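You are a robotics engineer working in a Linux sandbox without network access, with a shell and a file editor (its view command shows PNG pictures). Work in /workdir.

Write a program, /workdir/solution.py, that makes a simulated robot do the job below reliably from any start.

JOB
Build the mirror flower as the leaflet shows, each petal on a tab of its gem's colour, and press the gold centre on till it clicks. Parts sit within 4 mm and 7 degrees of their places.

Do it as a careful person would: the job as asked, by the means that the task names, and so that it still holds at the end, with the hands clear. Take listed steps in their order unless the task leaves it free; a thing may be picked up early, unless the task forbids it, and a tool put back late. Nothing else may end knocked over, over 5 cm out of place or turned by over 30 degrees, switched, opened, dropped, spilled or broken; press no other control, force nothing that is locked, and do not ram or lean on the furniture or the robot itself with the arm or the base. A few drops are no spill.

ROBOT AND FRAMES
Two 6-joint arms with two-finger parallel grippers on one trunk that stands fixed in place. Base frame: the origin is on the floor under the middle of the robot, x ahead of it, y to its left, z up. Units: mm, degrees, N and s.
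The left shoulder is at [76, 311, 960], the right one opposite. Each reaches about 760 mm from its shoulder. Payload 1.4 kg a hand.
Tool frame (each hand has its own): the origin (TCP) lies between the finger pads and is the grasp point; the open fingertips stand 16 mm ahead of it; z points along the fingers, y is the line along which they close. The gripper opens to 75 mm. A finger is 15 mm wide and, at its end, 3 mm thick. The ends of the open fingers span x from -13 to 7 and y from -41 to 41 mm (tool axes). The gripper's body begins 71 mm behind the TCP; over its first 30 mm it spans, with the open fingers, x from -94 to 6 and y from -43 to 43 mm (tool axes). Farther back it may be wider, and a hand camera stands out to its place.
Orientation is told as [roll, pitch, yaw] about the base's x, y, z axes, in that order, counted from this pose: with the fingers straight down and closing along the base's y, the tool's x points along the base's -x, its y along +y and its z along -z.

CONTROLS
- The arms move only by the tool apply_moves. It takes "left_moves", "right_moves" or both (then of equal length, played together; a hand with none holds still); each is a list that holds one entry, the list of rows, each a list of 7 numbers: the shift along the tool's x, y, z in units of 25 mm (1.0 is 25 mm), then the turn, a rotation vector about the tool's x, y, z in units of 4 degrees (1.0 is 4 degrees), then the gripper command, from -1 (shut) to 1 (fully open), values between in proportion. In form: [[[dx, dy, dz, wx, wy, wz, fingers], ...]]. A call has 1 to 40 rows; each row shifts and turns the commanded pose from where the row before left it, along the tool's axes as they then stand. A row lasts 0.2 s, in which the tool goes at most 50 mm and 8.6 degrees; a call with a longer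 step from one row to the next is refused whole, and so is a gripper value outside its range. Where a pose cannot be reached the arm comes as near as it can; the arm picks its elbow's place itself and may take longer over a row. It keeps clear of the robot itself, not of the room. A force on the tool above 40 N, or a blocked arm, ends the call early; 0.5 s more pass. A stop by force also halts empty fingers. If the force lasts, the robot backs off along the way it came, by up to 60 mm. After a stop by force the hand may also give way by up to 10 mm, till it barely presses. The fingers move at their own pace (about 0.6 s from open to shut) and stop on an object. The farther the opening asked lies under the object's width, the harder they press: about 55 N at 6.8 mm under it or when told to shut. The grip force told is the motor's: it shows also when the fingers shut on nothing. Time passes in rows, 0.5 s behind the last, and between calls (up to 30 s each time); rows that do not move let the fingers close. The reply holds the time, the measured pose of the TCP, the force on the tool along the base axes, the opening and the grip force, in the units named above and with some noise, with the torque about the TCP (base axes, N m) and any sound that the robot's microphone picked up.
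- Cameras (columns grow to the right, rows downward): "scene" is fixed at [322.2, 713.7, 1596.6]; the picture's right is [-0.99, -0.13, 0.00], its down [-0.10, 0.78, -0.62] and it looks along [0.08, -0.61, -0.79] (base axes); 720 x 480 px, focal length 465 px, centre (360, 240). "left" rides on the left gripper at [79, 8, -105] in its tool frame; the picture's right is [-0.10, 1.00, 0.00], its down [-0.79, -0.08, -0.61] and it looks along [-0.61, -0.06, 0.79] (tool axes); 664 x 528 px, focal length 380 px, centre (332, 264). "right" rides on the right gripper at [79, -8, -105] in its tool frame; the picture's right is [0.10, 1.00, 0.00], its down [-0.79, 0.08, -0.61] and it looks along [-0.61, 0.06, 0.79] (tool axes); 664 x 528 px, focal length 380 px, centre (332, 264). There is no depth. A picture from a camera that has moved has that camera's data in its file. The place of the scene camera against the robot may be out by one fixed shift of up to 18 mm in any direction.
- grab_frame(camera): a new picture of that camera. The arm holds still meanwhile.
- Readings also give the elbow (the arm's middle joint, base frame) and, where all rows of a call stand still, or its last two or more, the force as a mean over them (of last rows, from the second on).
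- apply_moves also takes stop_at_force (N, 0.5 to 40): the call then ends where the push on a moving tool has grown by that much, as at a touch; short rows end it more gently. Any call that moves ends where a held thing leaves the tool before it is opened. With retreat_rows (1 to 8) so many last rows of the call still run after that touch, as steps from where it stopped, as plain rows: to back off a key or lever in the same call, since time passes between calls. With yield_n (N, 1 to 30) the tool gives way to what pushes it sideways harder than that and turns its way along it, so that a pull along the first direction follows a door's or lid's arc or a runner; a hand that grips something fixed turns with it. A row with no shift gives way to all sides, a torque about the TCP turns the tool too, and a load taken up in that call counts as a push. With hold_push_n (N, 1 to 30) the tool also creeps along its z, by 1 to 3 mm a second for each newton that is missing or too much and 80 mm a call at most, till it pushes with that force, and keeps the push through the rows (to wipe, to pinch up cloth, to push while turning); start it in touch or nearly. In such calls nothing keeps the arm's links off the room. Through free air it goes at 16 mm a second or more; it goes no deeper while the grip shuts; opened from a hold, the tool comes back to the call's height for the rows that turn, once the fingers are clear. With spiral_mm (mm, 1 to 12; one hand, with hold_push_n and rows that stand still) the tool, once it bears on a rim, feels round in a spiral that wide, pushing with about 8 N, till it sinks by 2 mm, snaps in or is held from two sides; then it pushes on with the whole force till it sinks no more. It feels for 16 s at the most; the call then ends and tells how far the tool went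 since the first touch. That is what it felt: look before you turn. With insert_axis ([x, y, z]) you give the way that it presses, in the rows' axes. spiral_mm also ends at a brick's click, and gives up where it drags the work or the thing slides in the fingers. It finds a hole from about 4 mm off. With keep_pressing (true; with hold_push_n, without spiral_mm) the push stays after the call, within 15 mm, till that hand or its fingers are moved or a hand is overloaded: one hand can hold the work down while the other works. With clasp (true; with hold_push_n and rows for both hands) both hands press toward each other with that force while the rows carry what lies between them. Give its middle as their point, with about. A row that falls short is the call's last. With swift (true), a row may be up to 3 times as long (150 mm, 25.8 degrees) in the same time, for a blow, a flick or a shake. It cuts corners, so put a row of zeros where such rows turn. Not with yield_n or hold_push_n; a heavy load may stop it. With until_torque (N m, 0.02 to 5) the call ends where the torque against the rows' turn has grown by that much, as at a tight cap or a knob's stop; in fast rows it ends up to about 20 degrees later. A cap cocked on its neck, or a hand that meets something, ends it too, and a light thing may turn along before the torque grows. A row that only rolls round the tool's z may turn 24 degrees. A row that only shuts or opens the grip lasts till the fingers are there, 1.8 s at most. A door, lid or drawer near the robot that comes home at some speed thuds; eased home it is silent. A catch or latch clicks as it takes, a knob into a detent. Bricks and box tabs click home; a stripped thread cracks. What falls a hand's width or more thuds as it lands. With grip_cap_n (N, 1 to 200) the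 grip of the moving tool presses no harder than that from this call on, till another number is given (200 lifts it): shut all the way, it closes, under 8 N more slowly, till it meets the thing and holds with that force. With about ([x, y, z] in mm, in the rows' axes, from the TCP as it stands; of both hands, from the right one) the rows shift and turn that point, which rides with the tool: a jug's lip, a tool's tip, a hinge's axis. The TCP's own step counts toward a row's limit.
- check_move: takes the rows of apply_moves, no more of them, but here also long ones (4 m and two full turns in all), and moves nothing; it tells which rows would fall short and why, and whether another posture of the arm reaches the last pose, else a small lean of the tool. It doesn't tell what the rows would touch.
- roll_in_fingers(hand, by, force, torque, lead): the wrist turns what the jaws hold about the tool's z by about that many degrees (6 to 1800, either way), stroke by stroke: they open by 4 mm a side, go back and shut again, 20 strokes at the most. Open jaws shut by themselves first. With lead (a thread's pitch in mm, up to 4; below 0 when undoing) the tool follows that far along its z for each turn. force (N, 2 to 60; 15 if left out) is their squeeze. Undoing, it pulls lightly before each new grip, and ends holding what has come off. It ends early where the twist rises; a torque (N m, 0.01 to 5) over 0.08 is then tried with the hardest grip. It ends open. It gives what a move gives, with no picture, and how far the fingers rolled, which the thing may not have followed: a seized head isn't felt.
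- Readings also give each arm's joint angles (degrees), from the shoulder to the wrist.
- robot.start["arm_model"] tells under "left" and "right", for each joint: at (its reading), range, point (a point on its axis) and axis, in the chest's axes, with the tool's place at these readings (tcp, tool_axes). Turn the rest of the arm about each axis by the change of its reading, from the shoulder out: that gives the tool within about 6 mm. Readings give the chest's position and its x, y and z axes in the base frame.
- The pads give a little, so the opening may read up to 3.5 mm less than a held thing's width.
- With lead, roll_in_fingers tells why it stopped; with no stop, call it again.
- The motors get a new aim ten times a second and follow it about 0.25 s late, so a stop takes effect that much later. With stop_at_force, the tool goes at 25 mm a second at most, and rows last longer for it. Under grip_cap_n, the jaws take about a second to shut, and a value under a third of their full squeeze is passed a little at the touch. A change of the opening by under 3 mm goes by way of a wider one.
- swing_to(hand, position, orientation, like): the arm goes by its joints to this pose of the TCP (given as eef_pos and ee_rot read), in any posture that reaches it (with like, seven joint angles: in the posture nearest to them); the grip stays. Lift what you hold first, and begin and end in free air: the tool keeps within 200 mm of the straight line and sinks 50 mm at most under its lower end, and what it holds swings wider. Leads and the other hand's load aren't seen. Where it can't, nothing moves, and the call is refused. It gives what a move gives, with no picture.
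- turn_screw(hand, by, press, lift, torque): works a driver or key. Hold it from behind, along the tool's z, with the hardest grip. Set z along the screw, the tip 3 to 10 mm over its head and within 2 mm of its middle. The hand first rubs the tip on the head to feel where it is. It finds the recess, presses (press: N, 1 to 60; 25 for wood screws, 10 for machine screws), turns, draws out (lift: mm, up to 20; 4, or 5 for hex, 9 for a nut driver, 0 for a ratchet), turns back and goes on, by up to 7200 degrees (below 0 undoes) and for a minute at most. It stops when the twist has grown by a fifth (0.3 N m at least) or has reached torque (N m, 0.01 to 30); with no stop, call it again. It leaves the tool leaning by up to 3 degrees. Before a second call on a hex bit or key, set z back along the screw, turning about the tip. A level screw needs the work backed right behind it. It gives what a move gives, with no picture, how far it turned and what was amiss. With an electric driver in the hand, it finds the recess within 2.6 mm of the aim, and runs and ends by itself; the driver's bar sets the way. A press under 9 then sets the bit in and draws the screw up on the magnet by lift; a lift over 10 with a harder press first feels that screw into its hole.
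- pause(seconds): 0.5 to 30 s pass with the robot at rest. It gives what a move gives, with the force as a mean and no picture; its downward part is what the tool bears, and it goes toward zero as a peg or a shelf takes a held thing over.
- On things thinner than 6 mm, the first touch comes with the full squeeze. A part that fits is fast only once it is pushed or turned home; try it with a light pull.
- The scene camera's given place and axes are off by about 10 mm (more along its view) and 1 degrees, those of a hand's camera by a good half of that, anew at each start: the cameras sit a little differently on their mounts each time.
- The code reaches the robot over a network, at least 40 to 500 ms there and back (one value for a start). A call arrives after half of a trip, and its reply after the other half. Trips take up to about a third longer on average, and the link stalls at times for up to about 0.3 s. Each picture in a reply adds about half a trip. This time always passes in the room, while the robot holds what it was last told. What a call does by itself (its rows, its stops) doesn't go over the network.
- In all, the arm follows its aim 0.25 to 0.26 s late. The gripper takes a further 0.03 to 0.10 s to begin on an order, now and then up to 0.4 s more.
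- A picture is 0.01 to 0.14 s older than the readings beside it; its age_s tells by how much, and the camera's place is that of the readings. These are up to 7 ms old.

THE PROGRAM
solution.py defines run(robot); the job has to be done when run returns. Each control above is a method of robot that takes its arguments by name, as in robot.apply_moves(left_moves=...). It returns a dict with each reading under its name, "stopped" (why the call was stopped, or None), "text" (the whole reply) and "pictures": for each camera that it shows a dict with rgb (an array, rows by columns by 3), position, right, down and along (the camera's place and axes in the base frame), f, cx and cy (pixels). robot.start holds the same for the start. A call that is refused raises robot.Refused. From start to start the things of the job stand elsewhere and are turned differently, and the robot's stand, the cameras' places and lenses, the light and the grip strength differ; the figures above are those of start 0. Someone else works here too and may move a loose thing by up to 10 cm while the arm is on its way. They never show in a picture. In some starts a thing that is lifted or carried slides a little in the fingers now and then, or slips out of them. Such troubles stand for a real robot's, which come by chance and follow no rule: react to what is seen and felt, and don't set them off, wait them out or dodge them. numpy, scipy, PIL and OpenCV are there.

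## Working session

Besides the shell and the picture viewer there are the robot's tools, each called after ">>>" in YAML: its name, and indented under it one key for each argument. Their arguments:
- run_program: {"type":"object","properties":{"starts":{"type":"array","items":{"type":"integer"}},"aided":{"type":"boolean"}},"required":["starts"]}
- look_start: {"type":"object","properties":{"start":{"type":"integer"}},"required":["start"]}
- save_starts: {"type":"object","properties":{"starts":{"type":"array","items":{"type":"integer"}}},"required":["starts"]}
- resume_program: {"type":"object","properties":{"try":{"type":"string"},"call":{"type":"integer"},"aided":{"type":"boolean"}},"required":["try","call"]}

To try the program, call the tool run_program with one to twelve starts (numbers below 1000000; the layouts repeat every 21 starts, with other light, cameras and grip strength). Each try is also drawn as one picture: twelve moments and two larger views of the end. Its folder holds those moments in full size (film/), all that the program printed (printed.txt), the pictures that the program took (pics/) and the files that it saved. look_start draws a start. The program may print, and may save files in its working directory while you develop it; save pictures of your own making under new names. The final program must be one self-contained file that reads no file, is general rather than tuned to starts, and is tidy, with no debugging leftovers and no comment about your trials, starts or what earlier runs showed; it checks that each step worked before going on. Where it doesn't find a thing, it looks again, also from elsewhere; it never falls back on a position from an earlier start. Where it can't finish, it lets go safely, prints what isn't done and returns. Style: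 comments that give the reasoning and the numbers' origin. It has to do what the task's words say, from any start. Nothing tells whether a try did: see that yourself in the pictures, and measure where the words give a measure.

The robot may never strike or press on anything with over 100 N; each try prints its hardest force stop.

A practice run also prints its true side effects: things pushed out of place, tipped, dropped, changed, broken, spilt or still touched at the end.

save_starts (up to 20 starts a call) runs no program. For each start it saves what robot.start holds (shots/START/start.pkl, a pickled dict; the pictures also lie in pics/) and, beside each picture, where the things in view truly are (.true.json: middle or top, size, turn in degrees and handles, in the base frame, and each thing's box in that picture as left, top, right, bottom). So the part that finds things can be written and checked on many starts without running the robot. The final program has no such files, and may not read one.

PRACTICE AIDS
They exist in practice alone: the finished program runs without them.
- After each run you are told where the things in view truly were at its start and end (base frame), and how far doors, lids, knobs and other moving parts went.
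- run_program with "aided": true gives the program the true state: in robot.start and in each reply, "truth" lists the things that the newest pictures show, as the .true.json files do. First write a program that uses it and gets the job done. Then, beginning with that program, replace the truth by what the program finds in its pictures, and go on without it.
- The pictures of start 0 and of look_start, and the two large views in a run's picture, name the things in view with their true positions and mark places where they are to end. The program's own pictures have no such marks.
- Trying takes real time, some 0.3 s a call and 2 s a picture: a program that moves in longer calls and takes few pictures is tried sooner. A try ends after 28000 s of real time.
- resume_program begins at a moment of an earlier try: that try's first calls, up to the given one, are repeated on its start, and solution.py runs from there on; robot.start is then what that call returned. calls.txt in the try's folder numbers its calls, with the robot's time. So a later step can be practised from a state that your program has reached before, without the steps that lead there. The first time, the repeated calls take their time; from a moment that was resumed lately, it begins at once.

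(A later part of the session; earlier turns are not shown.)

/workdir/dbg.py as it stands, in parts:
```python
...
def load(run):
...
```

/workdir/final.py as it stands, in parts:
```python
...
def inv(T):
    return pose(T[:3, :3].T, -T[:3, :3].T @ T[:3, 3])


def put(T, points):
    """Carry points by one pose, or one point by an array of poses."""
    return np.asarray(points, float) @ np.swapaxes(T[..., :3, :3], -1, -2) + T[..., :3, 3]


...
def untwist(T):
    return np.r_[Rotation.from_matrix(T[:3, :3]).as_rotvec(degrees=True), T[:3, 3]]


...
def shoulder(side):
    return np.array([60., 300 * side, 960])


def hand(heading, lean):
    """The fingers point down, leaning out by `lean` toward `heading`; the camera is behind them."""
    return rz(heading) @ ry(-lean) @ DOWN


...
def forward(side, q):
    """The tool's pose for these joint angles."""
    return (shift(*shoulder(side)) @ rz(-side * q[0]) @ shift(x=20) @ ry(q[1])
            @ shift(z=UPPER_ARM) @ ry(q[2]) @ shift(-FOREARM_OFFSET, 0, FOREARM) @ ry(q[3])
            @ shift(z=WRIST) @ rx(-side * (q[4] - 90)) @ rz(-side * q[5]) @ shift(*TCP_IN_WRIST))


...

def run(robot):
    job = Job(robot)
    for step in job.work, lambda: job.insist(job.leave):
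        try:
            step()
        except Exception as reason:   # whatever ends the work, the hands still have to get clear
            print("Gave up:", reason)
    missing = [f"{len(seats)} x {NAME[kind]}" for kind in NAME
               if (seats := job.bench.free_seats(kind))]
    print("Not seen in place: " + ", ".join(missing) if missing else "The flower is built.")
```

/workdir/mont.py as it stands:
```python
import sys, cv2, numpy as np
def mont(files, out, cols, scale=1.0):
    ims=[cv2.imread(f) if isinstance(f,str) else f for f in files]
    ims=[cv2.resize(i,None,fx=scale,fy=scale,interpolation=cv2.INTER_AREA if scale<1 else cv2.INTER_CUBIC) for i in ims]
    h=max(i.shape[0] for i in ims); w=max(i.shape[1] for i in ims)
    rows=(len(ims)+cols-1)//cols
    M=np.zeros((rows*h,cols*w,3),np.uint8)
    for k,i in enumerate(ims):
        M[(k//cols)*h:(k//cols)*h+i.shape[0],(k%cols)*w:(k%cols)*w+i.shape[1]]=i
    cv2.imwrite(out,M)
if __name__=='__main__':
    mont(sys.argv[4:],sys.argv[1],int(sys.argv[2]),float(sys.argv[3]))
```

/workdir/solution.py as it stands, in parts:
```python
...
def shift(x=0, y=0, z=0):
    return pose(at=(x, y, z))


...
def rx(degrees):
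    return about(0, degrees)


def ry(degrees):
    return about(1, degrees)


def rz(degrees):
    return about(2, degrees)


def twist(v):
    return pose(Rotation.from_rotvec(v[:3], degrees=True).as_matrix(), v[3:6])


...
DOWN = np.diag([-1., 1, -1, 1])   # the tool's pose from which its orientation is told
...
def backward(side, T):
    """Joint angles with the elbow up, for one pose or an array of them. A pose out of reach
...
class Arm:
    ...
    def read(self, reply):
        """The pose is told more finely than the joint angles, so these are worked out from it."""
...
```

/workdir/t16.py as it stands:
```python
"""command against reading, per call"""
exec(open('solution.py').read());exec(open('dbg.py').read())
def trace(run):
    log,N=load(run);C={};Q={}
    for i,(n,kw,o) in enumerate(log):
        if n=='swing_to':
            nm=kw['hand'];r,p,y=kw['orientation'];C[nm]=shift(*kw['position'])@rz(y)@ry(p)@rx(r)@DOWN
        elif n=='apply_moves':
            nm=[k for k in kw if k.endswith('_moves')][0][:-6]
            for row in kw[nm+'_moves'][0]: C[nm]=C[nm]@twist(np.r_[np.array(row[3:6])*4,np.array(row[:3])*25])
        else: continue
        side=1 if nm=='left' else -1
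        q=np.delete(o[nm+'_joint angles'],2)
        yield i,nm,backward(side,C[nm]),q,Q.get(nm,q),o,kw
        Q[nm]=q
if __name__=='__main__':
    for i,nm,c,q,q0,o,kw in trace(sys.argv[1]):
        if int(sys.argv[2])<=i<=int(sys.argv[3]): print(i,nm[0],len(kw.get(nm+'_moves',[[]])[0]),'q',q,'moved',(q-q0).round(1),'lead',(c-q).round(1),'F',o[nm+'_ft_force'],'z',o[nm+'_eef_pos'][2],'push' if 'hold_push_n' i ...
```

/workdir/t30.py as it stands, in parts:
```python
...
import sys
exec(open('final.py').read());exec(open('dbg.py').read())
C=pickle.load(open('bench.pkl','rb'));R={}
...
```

```bash
cd /workdir; cat > t33.py <<'E'
"""joint path of the rows of a call"""
exec(open('solution.py').read());exec(open('dbg.py').read())
run=sys.argv[1];log,N=load(run);C={}
for i,(n,kw,o) in enumerate(log):
    if n=='swing_to':
        nm=kw['hand'];r,p,y=kw['orientation'];C[nm]=shift(*kw['position'])@rz(y)@ry(p)@rx(r)@DOWN
    elif n=='apply_moves':
        nm=[k for k in kw if k.endswith('_moves')][0][:-6];side=1 if nm=='left' else -1
        for j,row in enumerate(kw[nm+'_moves'][0]):
            C[nm]=C[nm]@twist(np.r_[np.array(row[3:6])*4,np.array(row[:3])*25])
            if str(i) in sys.argv[2:]: print(i,j+1,backward(side,C[nm]).round(1),C[nm][:3,3].round(0),'step',round(np.linalg.norm(row[3:6])*4,1),round(np.linalg.norm(row[:3])*25,1))
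        if str(i) in sys.argv[2:]: print(o['time_s']-log[i-1][2].get('time_s',0) if 'time_s' in log[i-1][2] else '', o['text'][-400:])
E
python3 t33.py 022_start106 245; python3 t33.py 022_start116 122; sed -n 243,249p runs/022_start106/calls.txt
cat > t34.py <<'E'
"""calls after which the lead of joints 1, 5, 6 is far more than friction"""
exec(open('t16.py').read().split("if __name__")[0])
for d in sorted(glob.glob('runs/0*')):
    if int(d[5:8])<12: continue
    try:
        last=-99;out=[]
        for i,nm,c,q,q0,o,kw in trace(d[5:]):
            lead=c-q
            if (abs(lead[[0,4,5]])>[1.3,2.6,2.0]).any():
                if i-last>6: out.append(f'{i}{nm[0]} q{q.round(0)} lead{lead.round(1)} {"PUSH" if "hold_push_n" in kw else ""}{"STOP" if o["stopped"] else ""}')
                last=i
        if out: print(d[5:],*out,sep='\n    ')
    except Exception as e: print(d,'err',repr(e)[:60])
E
python3 t34.py
```

```text
245 1 [ 16.8   9.4 130.1  40.4 111.7  93.7] [ 326. -241.  829.] step 2.6 27.0
245 2 [ 16.8   7.6 128.7  43.6 111.7  93.7] [ 325. -241.  841.] step 0.0 12.8
245 3 [ 16.8   6.8 128.   45.2 111.7  93.7] [ 325. -242.  848.] step 0.0 6.4
245 4 [ 17.    6.6 129.   44.  112.   91.8] [ 322. -242.  845.] step 2.0 4.2
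245 5 [ 17.4   6.  130.3  42.1 112.1  90.2] [ 322. -241.  842.] step 2.1 2.7
245 6 [ 18.1   5.1 131.   41.3 112.3  87.4] [ 319. -239.  844.] step 3.2 3.2
245 7 [ 18.3   3.8 132.   40.1 112.3  83.7] [ 317. -239.  845.] step 3.7 2.7
245 8 [ 18.4   2.2 133.3  38.7 112.   79. ] [ 315. -239.  847.] step 4.5 3.4
245 9 [ 18.5   0.2 134.7  37.1 110.4  73.4] [ 311. -235.  849.] step 5.5 5.6
245 10 [ 18.5  -2.  136.4  35.3 109.2  67.2] [ 307. -234.  852.] step 6.0 4.7
245 11 [ 18.3  -4.4 138.   33.5 108.3  60.4] [ 304. -236.  855.] step 6.2 4.8
245 12 [ 17.3  -7.  139.7  31.9 107.1  53.3] [ 301. -241.  858.] step 5.9 6.1
245 13 [ 16.9  -9.6 141.4  30.4 105.4  46. ] [ 297. -242.  861.] step 6.8 5.1
245 14 [ 16.5 -12.1 142.8  29.2 103.4  38.7] [ 294. -243.  865.] step 6.9 5.0
245 15 [ 16.  -14.6 144.1  28.4 101.2  31.6] [ 290. -244.  868.] step 6.8 4.9
245 16 [ 15.3 -16.8 145.1  28.   98.7  24.9] [ 287. -245.  871.] step 6.4 4.6
245 17 [ 14.6 -18.8 145.9  27.9  96.3  18.7] [ 284. -246.  874.] step 5.9 4.3
245 18 [ 13.9 -20.4 146.5  29.2  93.9  13.2] [ 277. -248.  875.] step 5.3 7.6
245 19 [ 13.3 -21.7 146.8  30.9  91.8   8.5] [ 269. -249.  876.] step 4.6 7.7
245 20 [ 12.7 -22.7 147.1  31.3  90.    4.7] [ 267. -250.  878.] step 3.6 2.6
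245 21 [ 12.2 -23.3 147.2  31.7  88.7   1.9] [ 266. -250.  879.] step 2.6 1.9
245 22 [ 11.9 -23.7 147.2  31.9  87.9   0.2] [ 265. -250.  880.] step 1.6 1.2
245 23 [ 11.8 -23.9 147.2  32.   87.6  -0.4] [ 265. -250.  880.] step 0.5 0.4
245 24 [ 11.8 -23.9 147.2  32.   87.6  -0.4] [ 265. -250.  880.] step 0.0 0.0
245 25 [ 11.8 -23.9 147.2  32.   87.6  -0.4] [ 265. -250.  880.] step 0.0 0.0
245 26 [ 11.8 -23.9 147.2  32.   87.6  -0.4] [ 265. -250.  880.] step 0.0 0.0
 e: [4.7, 4.0, 1.0]
right_mean force: [5.02, 4.18, 0.79]
right_wrist_torque: [-0.01, -0.12, -0.13]
right_width: 72.0
right_grip_force: 0.1
right_joint angles: [13.3, -22.2, 0.0, 146.5, 30.3, 91.0, 5.0]
right_elbow: [-15.3, -317.3, 1203.3]
right joints allow a turn about the tool's z of: [120.0, -130.0]
chest position: [0.1, 0.1, 959.9]
chest axes: [[1.0, 0.0, 0.0], [0.0, 1.0, 0.0], [0.0, 0.0, 1.0]]
122 1 [28.8 57.7 47.2 50.3 95.6  9.3] [552.  40. 860.] step 1.1 2.0
122 2 [28.8 57.5 46.2 51.4 95.6  9.3] [552.  40. 866.] step 0.0 5.8
122 3 [28.  58.3 46.  51.7 96.1 10.3] [555.  48. 860.] step 2.0 10.4
122 4 [27.6 60.7 45.3 52.3 97.2 11. ] [554.  56. 841.] step 2.8 20.7
122 5 [26.9 62.2 44.1 53.5 97.6 12.2] [554.  63. 832.] step 2.4 11.7
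122 6 [26.  63.1 42.3 55.1 98.  13.9] [557.  72. 831.] step 2.7 9.3
122 7 [24.8 64.3 40.  57.3 98.6 16. ] [561.  83. 831.] step 3.4 11.7
122 8 [23.3 65.8 36.9 60.1 99.1 18.5] [565.  96. 831.] step 4.1 14.0
122 9 [21.5 67.8 32.8 63.5 99.6 21.4] [569. 112. 831.] step 4.7 16.1
122 10 [ 19.5  70.2  28.   67.5 100.   24.7] [573. 130. 831.] step 5.3 18.0
122 11 [ 17.3  70.3  28.   69.2 100.3  28.2] [574. 150. 829.] step 5.8 20.3
122 12 [ 14.8  70.4  28.   70.9 100.3  32. ] [573. 171. 828.] step 6.3 21.8
122 13 [12.1 70.5 28.  72.7 99.2 36. ] [572. 191. 827.] step 6.7 19.9
122 14 [ 9.3 70.6 28.  74.5 97.4 40.1] [569. 210. 826.] step 7.1 19.2
122 15 [ 6.2 70.8 28.  76.2 96.7 44.2] [567. 233. 825.] step 7.2 23.3
122 16 [ 3.1 70.9 28.  77.8 95.8 48.3] [565. 257. 824.] step 7.4 23.3
122 17 [-0.1 71.1 28.  79.3 94.7 52.3] [562. 280. 823.] step 7.4 23.1
122 18 [-3.3 71.2 28.  80.5 93.4 56.3] [560. 302. 823.] step 7.3 22.6
122 19 [-6.5 71.4 28.  80.5 92.  60.1] [562. 324. 822.] step 7.1 22.5
122 20 [-9.6 71.5 28.  80.5 90.4 63.7] [563. 346. 822.] step 6.9 22.0
122 21 [-12.6  71.6  28.   80.5  88.8  67.1] [563. 368. 822.] step 6.6 21.3
122 22 [-15.5  71.7  28.   80.5  87.3  70.3] [562. 388. 823.] step 6.3 20.3
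122 23 [-18.2  71.8  28.   80.5  85.7  73.3] [561. 407. 823.] step 5.8 19.1
122 24 [-20.6  71.9  28.   80.5  84.3  75.9] [560. 425. 824.] step 5.3 17.6
122 25 [-22.8  71.9  28.   80.5  83.   78.3] [558. 440. 825.] step 4.7 15.8
122 26 [-24.6  72.   28.   80.5  81.8  80.4] [555. 454. 826.] step 4.1 13.9
122 27 [-26.2  72.   28.   80.5  80.9  82.1] [553. 465. 827.] step 3.4 11.6
122 28 [-27.4  72.1  28.   80.5  80.1  83.5] [552. 474. 828.] step 2.7 9.3
122 29 [-28.3  68.7  29.1  81.8  79.5  84.5] [548. 480. 853.] step 2.1 25.8
122 30 [-28.9  67.8  31.   81.8  79.2  85.1] [542. 481. 853.] step 1.6 5.4
122 31 [-29.   67.5  31.5  81.8  79.1  85.3] [541. 482. 853.] step 0.5 1.8
122 32 [-29.   67.4  33.   81.8  79.1  85.3] [536. 479. 847.] step 1.4 7.6
122 33 [-29.   67.6  35.6  76.8  79.1  85.3] [545. 484. 835.] step 2.3 16.0
122 34 [-29.   68.3  36.6  75.7  79.1  85.3] [543. 483. 823.] step 0.7 11.4
122 35 [-29.   68.3  36.6  75.7  79.1  85.3] [543. 483. 823.] step 0.0 0.0
122 36 [-29.   68.3  36.6  75.7  79.1  85.3] [543. 483. 823.] step 0.0 0.0
122 37 [-29.   68.3  36.6  75.7  79.1  85.3] [543. 483. 823.] step 0.0 0.0
 -17.0]
right_elbow: [100.2, -336.3, 1222.5]
left joints allow a turn about the tool's z of: [0.0, -50.0]
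chest position: [0.1, 0.1, 960.1]
chest axes: [[1.0, 0.0, 0.0], [0.0, 1.0, 0.0], [0.0, 0.0, 1.0]]
stops so far: 1, the hardest at 40 N
stopped in row 23 (left hand): the force on the tool passed its limit at 40 N (the readings are from after the stop); the commanded pose is now the measured one
243 559.8 s apply_moves
244 559.9 s grab_frame
245 566.1 s apply_moves
246 567.7 s apply_moves
247 567.9 s grab_frame
248 574.2 s apply_moves
249 574.3 s grab_frame
013_start23
    2r q[-39.   5. 106.  68.  91. -22.] lead[ 0.1  0.6  1.  -1.9 -0.7  3.3] 
013_start7
    2r q[-39.   5. 106.  68.  90. -22.] lead[ 0.5  0.7  0.9 -1.8 -0.2  3.3] 
runs/014_start14 err FileNotFoundError(2, 'No such file or directory')
015_start22
    1l q[-38.   7. 107.  68.  91. -16.] lead[-0.4 -1.4  0.8 -1.5 -1.3 -2.7] 
015_start26
    1l q[-38.   7. 107.  68.  90. -17.] lead[-0.3 -1.3  0.7 -1.4  0.3 -2.1] 
015_start27
    1l q[-38.   6. 107.  70.  90. -21.] lead[-0.5 -0.   0.7 -2.9 -0.5  2.3] 
015_start28
    2r q[-39.   7. 106.  69.  90. -21.] lead[ 0.4 -1.2  1.4 -2.6 -0.3  2.5] 
015_start31
    2r q[-39.   6. 106.  69.  90. -22.] lead[ 0.4  0.4  1.3 -2.2  0.3  3.3] 
015_start34
    2r q[-39.   6. 106.  70.  90. -21.] lead[-0.1  0.4  0.9 -3.2  0.4  2.4] 
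015_start35
    2r q[-39.   5. 106.  69.  90. -22.] lead[ 0.3  0.8  0.9 -2.1 -0.5  3. ] 
015_start40
    1l q[-38.   6. 107.  69.  90. -21.] lead[-0.4  0.1  0.8 -2.6 -0.3  2.2] 
016_start28
    2r q[-39.   7. 106.  69.  90. -21.] lead[ 0.4 -1.3  1.3 -2.5 -0.3  2.5] 
016_start44
    2r q[-39.   5. 107.  68.  91. -22.] lead[ 0.4  0.8  0.6 -1.8 -0.7  3.4] 
016_start46
    2r q[-39.   6. 107.  70.  90. -22.] lead[ 0.2  0.5  0.8 -2.9 -0.4  3.1] 
016_start50
    1l q[-38.   8. 106.  68.  90. -17.] lead[-0.3 -1.5  0.9 -1.4 -0.5 -2.1] 
016_start53
    241r q[ 32.  59.  60.  48. 110.  21.] lead[ 3.1  1.9 -2.8 -7.6 -7.7  3.7] 
016_start54
    2r q[-38.   6. 107.  68.  90. -17.] lead[-0.2  0.3  0.8 -1.6 -0.4 -2.1] 
016_start57
    188r q[ 30.  33.  96.  50.  88. -72.] lead[ 0.2 -2.2  1.1 -1.3  1.3 -2. ] 
016_start58
    2r q[-38.   8. 107.  68.  91. -17.] lead[-0.2 -1.6  0.8 -1.1 -0.7 -2.1] 
016_start59
    2r q[-39.   7. 106.  68.  90. -17.] lead[-0.1 -1.4  1.  -1.1  0.1 -2.1] 
016_start60
    2r q[-39.   5. 106.  69.  90. -22.] lead[ 0.4  0.7  0.9 -2.6  0.1  3.2] 
    58l q[  9.  10. 126.  33. 101.  40.] lead[-0.3 -1.3  0.9  1.2  1.6  2. ] 
017_start46
    2r q[-39.   6. 107.  70.  90. -22.] lead[ 0.2  0.5  0.8 -2.9 -0.4  3.1] 
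017_start63
    1l q[-38.   6. 107.  68.  90. -21.] lead[-0.4  0.1  0.8 -1.5  0.1  2.6] 
    147l q[ 15.  44.  78.  38. 106.  41.] lead[-0.2  1.8 -1.5  1.6  1.5  2.2] 
017_start64
    1l q[-38.   7. 107.  68.  91. -16.] lead[-0.4 -1.3  0.8 -1.5 -1.3 -2.5] 
017_start65
    2r q[-39.   6. 107.  68.  91. -22.] lead[ 0.3  0.4  0.7 -1.7 -0.7  3.3] 
017_start68
    1l q[-38.   6. 106.  69.  90. -21.] lead[-0.5  0.4  1.  -2.1 -0.4  2.6] 
017_start70
    2r q[-39.   5. 106.  68.  90. -22.] lead[ 0.3  0.7  1.  -1.8 -0.3  3. ] 
017_start71
    1l q[-38.   6. 107.  68.  91. -21.] lead[-0.4 -0.1  0.8 -1.9 -0.8  2.1] 
017_start72
    107l q[ 45.  52.  64.  64.  91. -58.] lead[ 0.4 -2.5  1.2 -1.5 -1.2 -2.1] 
017_start73
    2r q[-39.   6. 107.  69.  90. -22.] lead[ 0.4  0.5  0.7 -2.8  0.3  3.3] 
018_start73
    138r q[ 14.  41.  88.  47.  58. -66.] lead[ 0.5  2.7 -0.7 -0.   3.2 -1.1] 
    176r q[ 15.  42.  86.  48.  61. -65.] lead[ 0.6  2.2 -0.7 -1.6  2.7  0.9] 
022_start105
    1l q[-38.   6. 106.  68.  91. -21.] lead[-0.4  0.1  1.1 -1.7 -0.9  2.7] 
    98l q[ 15.  43.  79.  38. 106.  41.] lead[-0.4  2.2 -2.5  1.9  1.4  2. ] 
022_start106
    1l q[-38.   7. 107.  68.  91. -16.] lead[-0.4 -1.4  0.8 -1.6 -1.1 -2.6] 
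    245r q[ 13. -22. 146.  30.  91.   5.] lead[-1.5 -1.7  0.7  1.7 -3.4 -5.4] 
022_start107
    2r q[-39.   6. 107.  68.  91. -22.] lead[ 0.2  0.5  0.8 -1.8 -0.7  3.2] 
    172r q[ 36.  45.  76.  60.  89. -55.] lead[ 0.1 -2.   0.7 -1.5 -0.2 -2. ] 
022_start108
    1l q[-38.   5. 107.  69.  91. -21.] lead[-0.5  0.7  0.8 -2.6 -0.7  2.3] 
022_start109
    2r q[-39.   5. 106.  68.  90. -22.] lead[ 0.3  0.9  1.  -1.5 -0.3  3.1] 
022_start111
    1l q[-38.   5. 106.  68.  90. -21.] lead[-0.5  0.6  1.  -1.9 -0.5  2.6] 
022_start113
    1l q[-38.   6. 106.  68.  91. -21.] lead[-0.3 -0.2  0.9 -1.9 -0.7  2.4] 
022_start115
    2r q[-39.   5. 106.  68.  90. -22.] lead[ 0.3  0.9  1.  -1.5  0.3  3.4] 
022_start116
    1l q[-39.   6. 106.  68.  90. -22.] lead[ 0.3  0.5  1.  -1.7 -0.5  3.3] 
    122l q[-13.  75.  28.  72.  90.  66.] lead[-16.1  -6.4   9.    3.8 -10.7  19.5] STOP
```

```bash
cd /workdir; cat > t35.py <<'E'
exec(open('t16.py').read().split("if __name__")[0])
rows=[];ends=[];low=[]
for d in sorted(glob.glob('runs/0*')):
    if int(d[5:8])<15 or int(d[5:8]) in (18,19,20,21): continue
    log,N=load(d[5:]);C={}
    for i,(n,kw,o) in enumerate(log):
        if n=='swing_to':
            nm=kw['hand'];r,p,y=kw['orientation'];C[nm]=shift(*kw['position'])@rz(y)@ry(p)@rx(r)@DOWN
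        elif n=='apply_moves':
            nm=[k for k in kw if k.endswith('_moves')][0][:-6];side=1 if nm=='left' else -1
            P=[]
            for row in kw[nm+'_moves'][0]:
                C[nm]=C[nm]@twist(np.r_[np.array(row[3:6])*4,np.array(row[:3])*25]);P.append(C[nm])
            P=np.array(P);cam=put(P,(79,8*side,-105));r=np.hypot(*(cam-shoulder(side))[:,:2].T);Q=backward(side,P)
            k=r.argmin();rows.append((r[k],d[5:],i,cam[k,2],Q[k].round(0)))
            if len(P)>12 and Q[:,2].min()<min(Q[0,2],Q[-1,2])-6 and Q[:,2].min()<45: low.append((Q[:,2].min().round(0),d[5:],i,Q[0,2].round(0),Q[-1,2].round(0),len(P),o['stopped'] is not None))
rows.sort(key=lambda r:r[0])
for r in rows[:25]: print(round(r[0]),*r[1:3],round(r[3]),r[4])
print(len(rows)); print(len(low),sorted(low)[:30])
E
python3 t35.py
```

```text
69 017_start64 181 1098 [ 14. -22. 115.  78.  92.   1.]
69 016_start59 18 1090 [ -1. -27. 117.  73.  89.  -1.]
72 016_start59 36 1093 [ -1. -25. 116.  74.  90.   1.]
73 017_start63 398 1096 [-20. -23. 115.  75.  90.   1.]
73 017_start63 443 1096 [-20. -23. 115.  75.  90.   1.]
74 017_start63 353 1097 [-20. -23. 115.  75.  90.   1.]
74 017_start63 400 1096 [-19. -23. 115.  75.  90.   1.]
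75 017_start63 355 1097 [-19. -23. 115.  75.  90.   1.]
75 017_start63 445 1096 [-20. -23. 115.  75.  90.   1.]
75 017_start63 292 1095 [-21. -23. 115.  75.  90.   1.]
77 017_start63 294 1095 [-20. -23. 115.  75.  90.   1.]
78 015_start22 155 1092 [-14. -23. 115.  74.  88.   0.]
84 016_start59 20 1083 [ -2. -24. 117.  70.  88.  -1.]
85 017_start63 279 1089 [ 12. -22. 115.  72.  87.   1.]
85 017_start64 183 1098 [ 14. -19. 113.  76.  93.   1.]
86 017_start63 277 1091 [-23. -23. 114.  72.  89.  -0.]
86 017_start63 338 1092 [-23. -22. 114.  72.  89.   0.]
86 017_start63 383 1092 [-23. -22. 114.  72.  88.  -0.]
86 017_start63 428 1092 [-23. -22. 114.  72.  88.  -0.]
87 016_start59 38 1085 [ -0. -21. 116.  71.  91.   1.]
87 017_start63 430 1092 [-21. -22. 114.  72.  88.  -0.]
87 017_start63 340 1092 [-21. -22. 114.  72.  89.   0.]
87 017_start63 385 1092 [-21. -22. 114.  72.  88.  -0.]
89 015_start22 157 1086 [-14. -21. 115.  71.  88.  -0.]
96 022_start106 245 942 [ 12. -24. 147.  32.  88.  -0.]
8873
97 [(np.float64(28.0), '015_start26', 12, np.float64(42.0), np.float64(66.0), 22, False), (np.float64(28.0), '015_start27', 12, np.float64(43.0), np.float64(66.0), 22, False), (np.float64(28.0), '015_start28', 30, np.float64(48.0), np.float64(57.0), 22, False), (np.float64(28.0), '015_start28', 54, np.float64(46.0), np.float64(55.0), 22, False), (np.float64(28.0), '015_start31', 30, np.float64(45.0), np.float64(44.0), 22, False), (np.float64(28.0), '015_start31', 59, np.float64(46.0), np.float64(58.0), 40, False), (np.float64(28.0), '015_start31', 139, np.float64(64.0), np.float64(35.0), 22, False), (np.float64(28.0), '015_start31', 220, np.float64(55.0), np.float64(35.0), 21, False), (np.float64(28.0), '015_start34', 92, np.float64(108.0), np.float64(37.0), 40, False), (np.float64(28.0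), '015_start35', 24, np.float64(44.0), np.float64(43.0), 22, False), (np.float64(28.0), '015_start35', 42, np.float64(41.0), np.float64(43.0), 22, False), (np.float64(28.0), '015_start40', 213, np.float64(53.0), np.float64(36.0), 26, False), (np.float64(28.0), '016_start28', 30, np.float64(46.0), np.float64(43.0), 22, False), (np.float64(28.0), '016_start44', 106, np.float64(35.0), np.float64(35.0), 40, False), (np.float64(28.0), '016_start46', 32, np.float64(47.0), np.float64(47.0), 22, False), (np.float64(28.0), '016_start53', 122, np.float64(49.0), np.float64(36.0), 37, False), (np.float64(28.0), '016_start58', 110, np.float64(37.0), np.float64(42.0), 40, False), (np.float64(28.0), '017_start46', 32, np.float64(47.0), np.float64(47.0), 22, False), (np.float64(28.0), '017_start68', 12, np.float64(42.0), np.float64(65.0), 22, False), (np.float64(28.0), '017_start70', 30, np.float64(46.0), np.float64(42.0), 22, False), (np.float64(28.0), '017_start70', 108, np.float64(44.0), np.float64(83.0), 29, False), (np.float64(28.0), '017_start73', 30, np.float64(45.0), np.float64(44.0), 22, False), (np.float64(28.0), '017_start73', 142, np.float64(61.0), np.float64(35.0), 25, False), (np.float64(28.0), '017_start73', 244, np.float64(60.0), np.float64(36.0), 21, False), (np.float64(28.0), '022_start106', 218, np.float64(64.0), np.float64(43.0), 25, False), (np.float64(28.0), '022_start109', 30, np.float64(47.0), np.float64(46.0), 22, False), (np.float64(28.0), '022_start110', 12, np.float64(41.0), np.float64(65.0), 22, False), (np.float64(28.0), '022_start111', 12, np.float64(42.0), np.float64(67.0), 22, False), (np.float64(28.0), '022_start115', 30, np.float64(45.0), np.float64(44.0), 22, False), (np.float64(28.0), '022_start115', 61, np.float64(43.0), np.float64(57.0), 40, False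)]
```

```bash
cd /workdir; cp solution.py dev_build_022.py; python3 - <<'E'
src=open('final.py').read()
src+='''

def run(robot):
    side=-1
    T0=shift(300,-400,940)@hand(-20,0)
    yaw,pitch,roll=Rotation.from_matrix((T0@DOWN)[:3,:3]).as_euler("ZYX",degrees=True)
    robot.swing_to(hand="right",position=T0[:3,3].tolist(),orientation=[roll,pitch,yaw])
    def ask(T):
        s=untwist(inv(T0)@T)
        t=robot.check_move(right_moves=[[np.r_[s[3:]/25,s[:3]/4,1].tolist()]])["text"]
        return t.replace("\\n"," | ")[:260]
    print(ask(forward(side,np.array([11.8,-23.9,147.2,32,87.6,-.4]))))
    for z in (770,810,880):
        for lean in (0,25,45):
            for tw in (0,50):
                for r in (150,180,210,240,270,300):
                    T=shift(*shoulder(side))@rz(14)@shift(r,0,z-960)@hand(tw,lean)
                    q=backward(side,T);cam=put(T,(79,-8,-105))
                    print(z,lean,tw,r,q.round(0),"cam",round(np.hypot(*(cam-shoulder(side))[:2])),round(cam[2]),ask(T)[:150])
'''
open('solution.py','w').write(src)
E
```

```text
(no output)
```

>>> run_program:
  starts: [106]

```text
start 106: the program ran to its end; ended at 21 s after 110 calls; force stops 0; side effects: none; picture: runs/023_start106/film.png
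truly, at the start (base frame, mm): large flower petal middle [353.0, 467.0, 759.0], turned 1.0 degrees; large flower petal middle [380.0, 333.0, 758.0], turned -90.0 degrees; large flower petal middle [369.0, 244.0, 758.0], turned 90.0 degrees; large flower petal middle [510.0, 465.0, 758.0], turned 123.0 degrees; large flower petal middle [515.0, 348.0, 758.0], turned 88.0 degrees; small flower petal middle [365.0, -141.0, 758.0], turned -86.0 degrees; small flower petal middle [413.0, -276.0, 758.0], turned -1.0 degrees; small flower petal middle [323.0, -357.0, 758.0], turned 9.0 degrees; small flower petal middle [524.0, -225.0, 758.0], turned -8.0 degrees; small flower petal middle [634.0, -263.0, 756.0], turned -147.0 degrees; gold flower centre middle [318.0, -236.0, 755.0], turned 80.0 degrees; marble disc middle [467.0, 50.0, 765.0], turned -90.0 degrees; green project board middle [455.0, 50.0, 748.0], turned -90.0 degrees
truly, at the end (base frame, mm): large flower petal middle [353.0, 467.0, 759.0], turned 1.0 degrees; large flower petal middle [380.0, 333.0, 758.0], turned -90.0 degrees; large flower petal middle [369.0, 244.0, 758.0], turned 90.0 degrees; large flower petal middle [510.0, 465.0, 758.0], turned 123.0 degrees; large flower petal middle [515.0, 348.0, 758.0], turned 88.0 degrees; small flower petal middle [365.0, -141.0, 758.0], turned -86.0 degrees; small flower petal middle [413.0, -276.0, 758.0], turned -1.0 degrees; small flower petal middle [323.0, -357.0, 758.0], turned 9.0 degrees; small flower petal middle [524.0, -225.0, 758.0], turned -8.0 degrees; small flower petal middle [634.0, -263.0, 756.0], turned -147.0 degrees; gold flower centre middle [318.0, -236.0, 755.0], turned 80.0 degrees; marble disc middle [467.0, 50.0, 765.0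], turned -90.0 degrees; green project board middle [455.0, 50.0, 748.0], turned -90.0 degrees
ear posture reaches the last p
880 25 0 180 [ 14. -34. 152.  37.  90.   0.] cam 65 942 right hand would fall short: row 1 (row 1: the arm would meet the robot's body; short by 49.0 mm and 12.0 degrees; no clear posture reaches the last p
880 25 0 210 [ 14. -25. 148.  32.  90.  -0.] cam 94 942 right hand would fall short: row 1 (row 1: the arm would meet the robot's body; short by 15.0 mm and 4.0 degrees; no clear posture reaches the last po
880 25 0 240 [ 14. -16. 143.  29.  90.  -0.] cam 124 942 every row is in reach
880 25 0 270 [ 14.  -9. 137.  27.  90.  -0.] cam 154 942 every row is in reach
880 25 0 300 [ 14.  -2. 131.  26.  90.   0.] cam 184 942 every row is in reach
880 25 50 150 [  4. -35. 151.  50.  69. -58.] cam 124 942 every row is in reach
880 25 50 180 [  6. -26. 147.  45.  69. -56.] cam 146 942 every row is in reach
880 25 50 210 [  7. -18. 143.  41.  69. -54.] cam 170 942 every row is in reach
880 25 50 240 [  8. -11. 137.  39.  69. -53.] cam 196 942 every row is in reach
880 25 50 270 [  9.  -4. 132.  37.  70. -53.] cam 222 942 every row is in reach
880 25 50 300 [  9.   3. 125.  37.  70. -52.] cam 250 942 every row is in reach
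880 45 0 150 [ 14. -75. 165.  44.  90.   0.] cam 21 898 right hand would fall short: row 1 (row 1: the arm would meet the robot's body; short by 88.0 mm and 28.0 degrees; no clear posture reaches the last p
880 45 0 180 [ 14. -61. 165.  30.  90.  -0.] cam 51 898 right hand would fall short: row 1 (row 1: the arm would meet the robot's body; short by 77.0 mm and 25.0 degrees; no clear posture reaches the last p
880 45 0 210 [ 14. -47. 164.  18.  90.  -0.] cam 80 898 right hand would fall short: row 1 (row 1: the arm would meet the robot's body; short by 59.0 mm and 20.0 degrees; another posture of the arm reaches 
880 45 0 240 [ 14. -35. 161.   9.  90.   0.] cam 110 898 every row is in reach
880 45 0 270 [ 14. -25. 157.   3.  90.  -0.] cam 140 898 every row is in reach
880 45 0 300 [ 14. -16. 152.  -0.  90.   0.] cam 170 898 every row is in reach
880 45 50 150 [-21. -35. 156.  54.  45. -83.] cam 127 898 every row is in reach
880 45 50 180 [-14. -30. 154.  44.  46. -73.] cam 147 898 every row is in reach
880 45 50 210 [ -9. -23. 151.  36.  47. -67.] cam 169 898 every row is in reach
880 45 50 240 [ -6. -16. 147.  30.  48. -62.] cam 193 898 every row is in reach
880 45 50 270 [ -3.  -9. 142.  26.  49. -59.] cam 219 898 every row is in reach
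880 45 50 300 [ -1.  -3. 137.  23.  50. -57.] cam 246 898 every row is in reach
```

```bash
cd /workdir; cut -c1-150 runs/023_start106/printed.txt | sed 's/right hand would fall short: row 1 (row 1: //' | awk '{print}' | grep -v "in reach" | cut -c1-130; echo; grep "in reach" runs/023_start106/printed.txt | sed 's/every row.*//' | awk '{print $(NF-1), $NF, $0}' | sort -n | head -20
```

```text
the arm would meet the robot's body; short by 8.0 mm and 2.0 degrees; no clear posture reaches the last pos
770 0 50 150 [ 25.   6. 156.  19.  90. -39.] cam 124 875 the arm would meet the robot's body; short by 32.0
770 25 0 150 [ 14. -17. 165.  -4.  90.   0.] cam 35 832 the arm would meet the robot's body; short by 107.0
770 25 0 180 [ 14.  -7. 165.  -7.  90.   0.] cam 65 832 the arm would meet the robot's body; short by 33.0 
770 25 0 210 [ 14.   0. 163.  -8.  90.  -0.] cam 94 832 the arm would meet the robot's body; short by 33.0 
770 25 0 240 [ 14.   6. 157.  -8.  90.  -0.] cam 124 832 the arm would meet the robot's body; short by 26.0
770 25 50 150 [  4. -10. 165.   7.  69. -58.] cam 124 832 the arm would meet the robot's body; short by 49.
770 45 0 150 [ 14. -71. 165.  14.  90.   0.] cam 21 788 the arm would meet the robot's body; short by 124.0
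770 45 0 180 [ 14.   4. 165. -58.  90.  -0.] cam 51 788 the arm would meet the robot's body; short by 69.0 
770 45 0 210 [ 14.   6. 165. -54.  90.  -0.] cam 80 788 the arm would meet the robot's body; short by 66.0 
770 45 0 240 [ 14.   9. 165. -50.  90.   0.] cam 110 788 the arm would meet the robot's body; short by 66.0
770 45 50 150 [-21.  -3. 165.   5.  45. -83.] cam 127 788 the arm would meet the robot's body; short by 69.
770 45 50 180 [-14.   2. 165.  -3.  46. -73.] cam 147 788 the arm would meet the robot's body; short by 68.
810 0 0 150 [ 14.  -2. 149.  33.  90.  -0.] cam 71 915 the arm would meet the robot's body; short by 49.0 m
810 0 50 150 [ 25.  -5. 152.  33.  90. -39.] cam 124 915 the arm would meet the robot's body; short by 18.0
810 25 0 150 [ 14. -33. 165.  19.  90.   0.] cam 35 872 the arm would meet the robot's body; short by 96.0 
810 25 0 180 [ 14. -22. 165.  12.  90.   0.] cam 65 872 the arm would meet the robot's body; short by 70.0 
810 25 50 150 [  4. -24. 164.  27.  69. -58.] cam 124 872 the arm would meet the robot's body; short by 27.
810 45 0 150 [ 14. -80. 165.  34.  90.   0.] cam 21 828 the arm would meet the robot's body; short by 115.0
810 45 0 180 [ 14. -49. 165.   2.  90.  -0.] cam 51 828 the arm would meet the robot's body; short by 95.0 
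810 45 0 210 [ 14. -28. 165. -15.  90.  -0.] cam 80 828 the arm would meet the robot's body; short by 34.0 
810 45 0 240 [ 14. -15. 165. -23.  90.   0.] cam 110 828 the arm would meet the robot's body; short by 34.0
810 45 50 150 [-21. -21. 165.  27.  45. -83.] cam 127 828 the arm would meet the robot's body; short by 36.
810 45 50 180 [-14. -15. 165.  18.  46. -73.] cam 147 828 the arm would meet the robot's body; short by 35.
880 0 0 150 [ 14. -13. 139.  54.  90.  -0.] cam 71 985 the arm would meet the robot's body; short by 23.0 m
880 25 0 150 [ 14. -43. 155.  43.  90.   0.] cam 35 942 the arm would meet the robot's body; short by 68.0 
880 25 0 180 [ 14. -34. 152.  37.  90.   0.] cam 65 942 the arm would meet the robot's body; short by 49.0 
880 25 0 210 [ 14. -25. 148.  32.  90.  -0.] cam 94 942 the arm would meet the robot's body; short by 15.0 
880 45 0 150 [ 14. -75. 165.  44.  90.   0.] cam 21 898 the arm would meet the robot's body; short by 88.0 
880 45 0 180 [ 14. -61. 165.  30.  90.  -0.] cam 51 898 the arm would meet the robot's body; short by 77.0 
880 45 0 210 [ 14. -47. 164.  18.  90.  -0.] cam 80 898 the arm would meet the robot's body; short by 59.0 

71 875 770 0 0 150 [ 14.   8. 153.  19.  90.  -0.] cam 71 875 
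94 872 810 25 0 210 [ 14. -12. 159.   8.  90.  -0.] cam 94 872 
101 875 770 0 0 180 [ 14.  13. 146.  21.  90.  -0.] cam 101 875 
101 915 810 0 0 180 [ 14.   4. 143.  33.  90.  -0.] cam 101 915 
101 985 880 0 0 180 [ 14.  -6. 133.  52.  90.  -0.] cam 101 985 
110 898 880 45 0 240 [ 14. -35. 161.   9.  90.   0.] cam 110 898 
124 872 810 25 0 240 [ 14.  -5. 153.   7.  90.  -0.] cam 124 872 
124 942 880 25 0 240 [ 14. -16. 143.  29.  90.  -0.] cam 124 942 
124 942 880 25 50 150 [  4. -35. 151.  50.  69. -58.] cam 124 942 
124 985 880 0 50 150 [ 25. -16. 142.  54.  90. -39.] cam 124 985 
127 898 880 45 50 150 [-21. -35. 156.  54.  45. -83.] cam 127 898 
131 875 770 0 0 210 [ 14.  18. 139.  23.  90.  -0.] cam 131 875 
131 915 810 0 0 210 [ 14.  10. 136.  34.  90.  -0.] cam 131 915 
131 985 880 0 0 210 [ 14.   1. 127.  52.  90.  -0.] cam 131 985 
140 788 770 45 0 270 [ 14.  13. 165. -47.  90.  -0.] cam 140 788 
140 828 810 45 0 270 [ 14.  -6. 165. -26.  90.  -0.] cam 140 828 
140 898 880 45 0 270 [ 14. -25. 157.   3.  90.  -0.] cam 140 898 
146 832 770 25 50 180 [  6.  -2. 164.   5.  69. -56.] cam 146 832 
146 872 810 25 50 180 [  6. -15. 159.  22.  69. -56.] cam 146 872 
146 942 880 25 50 180 [  6. -26. 147.  45.  69. -56.] cam 146 942 
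```

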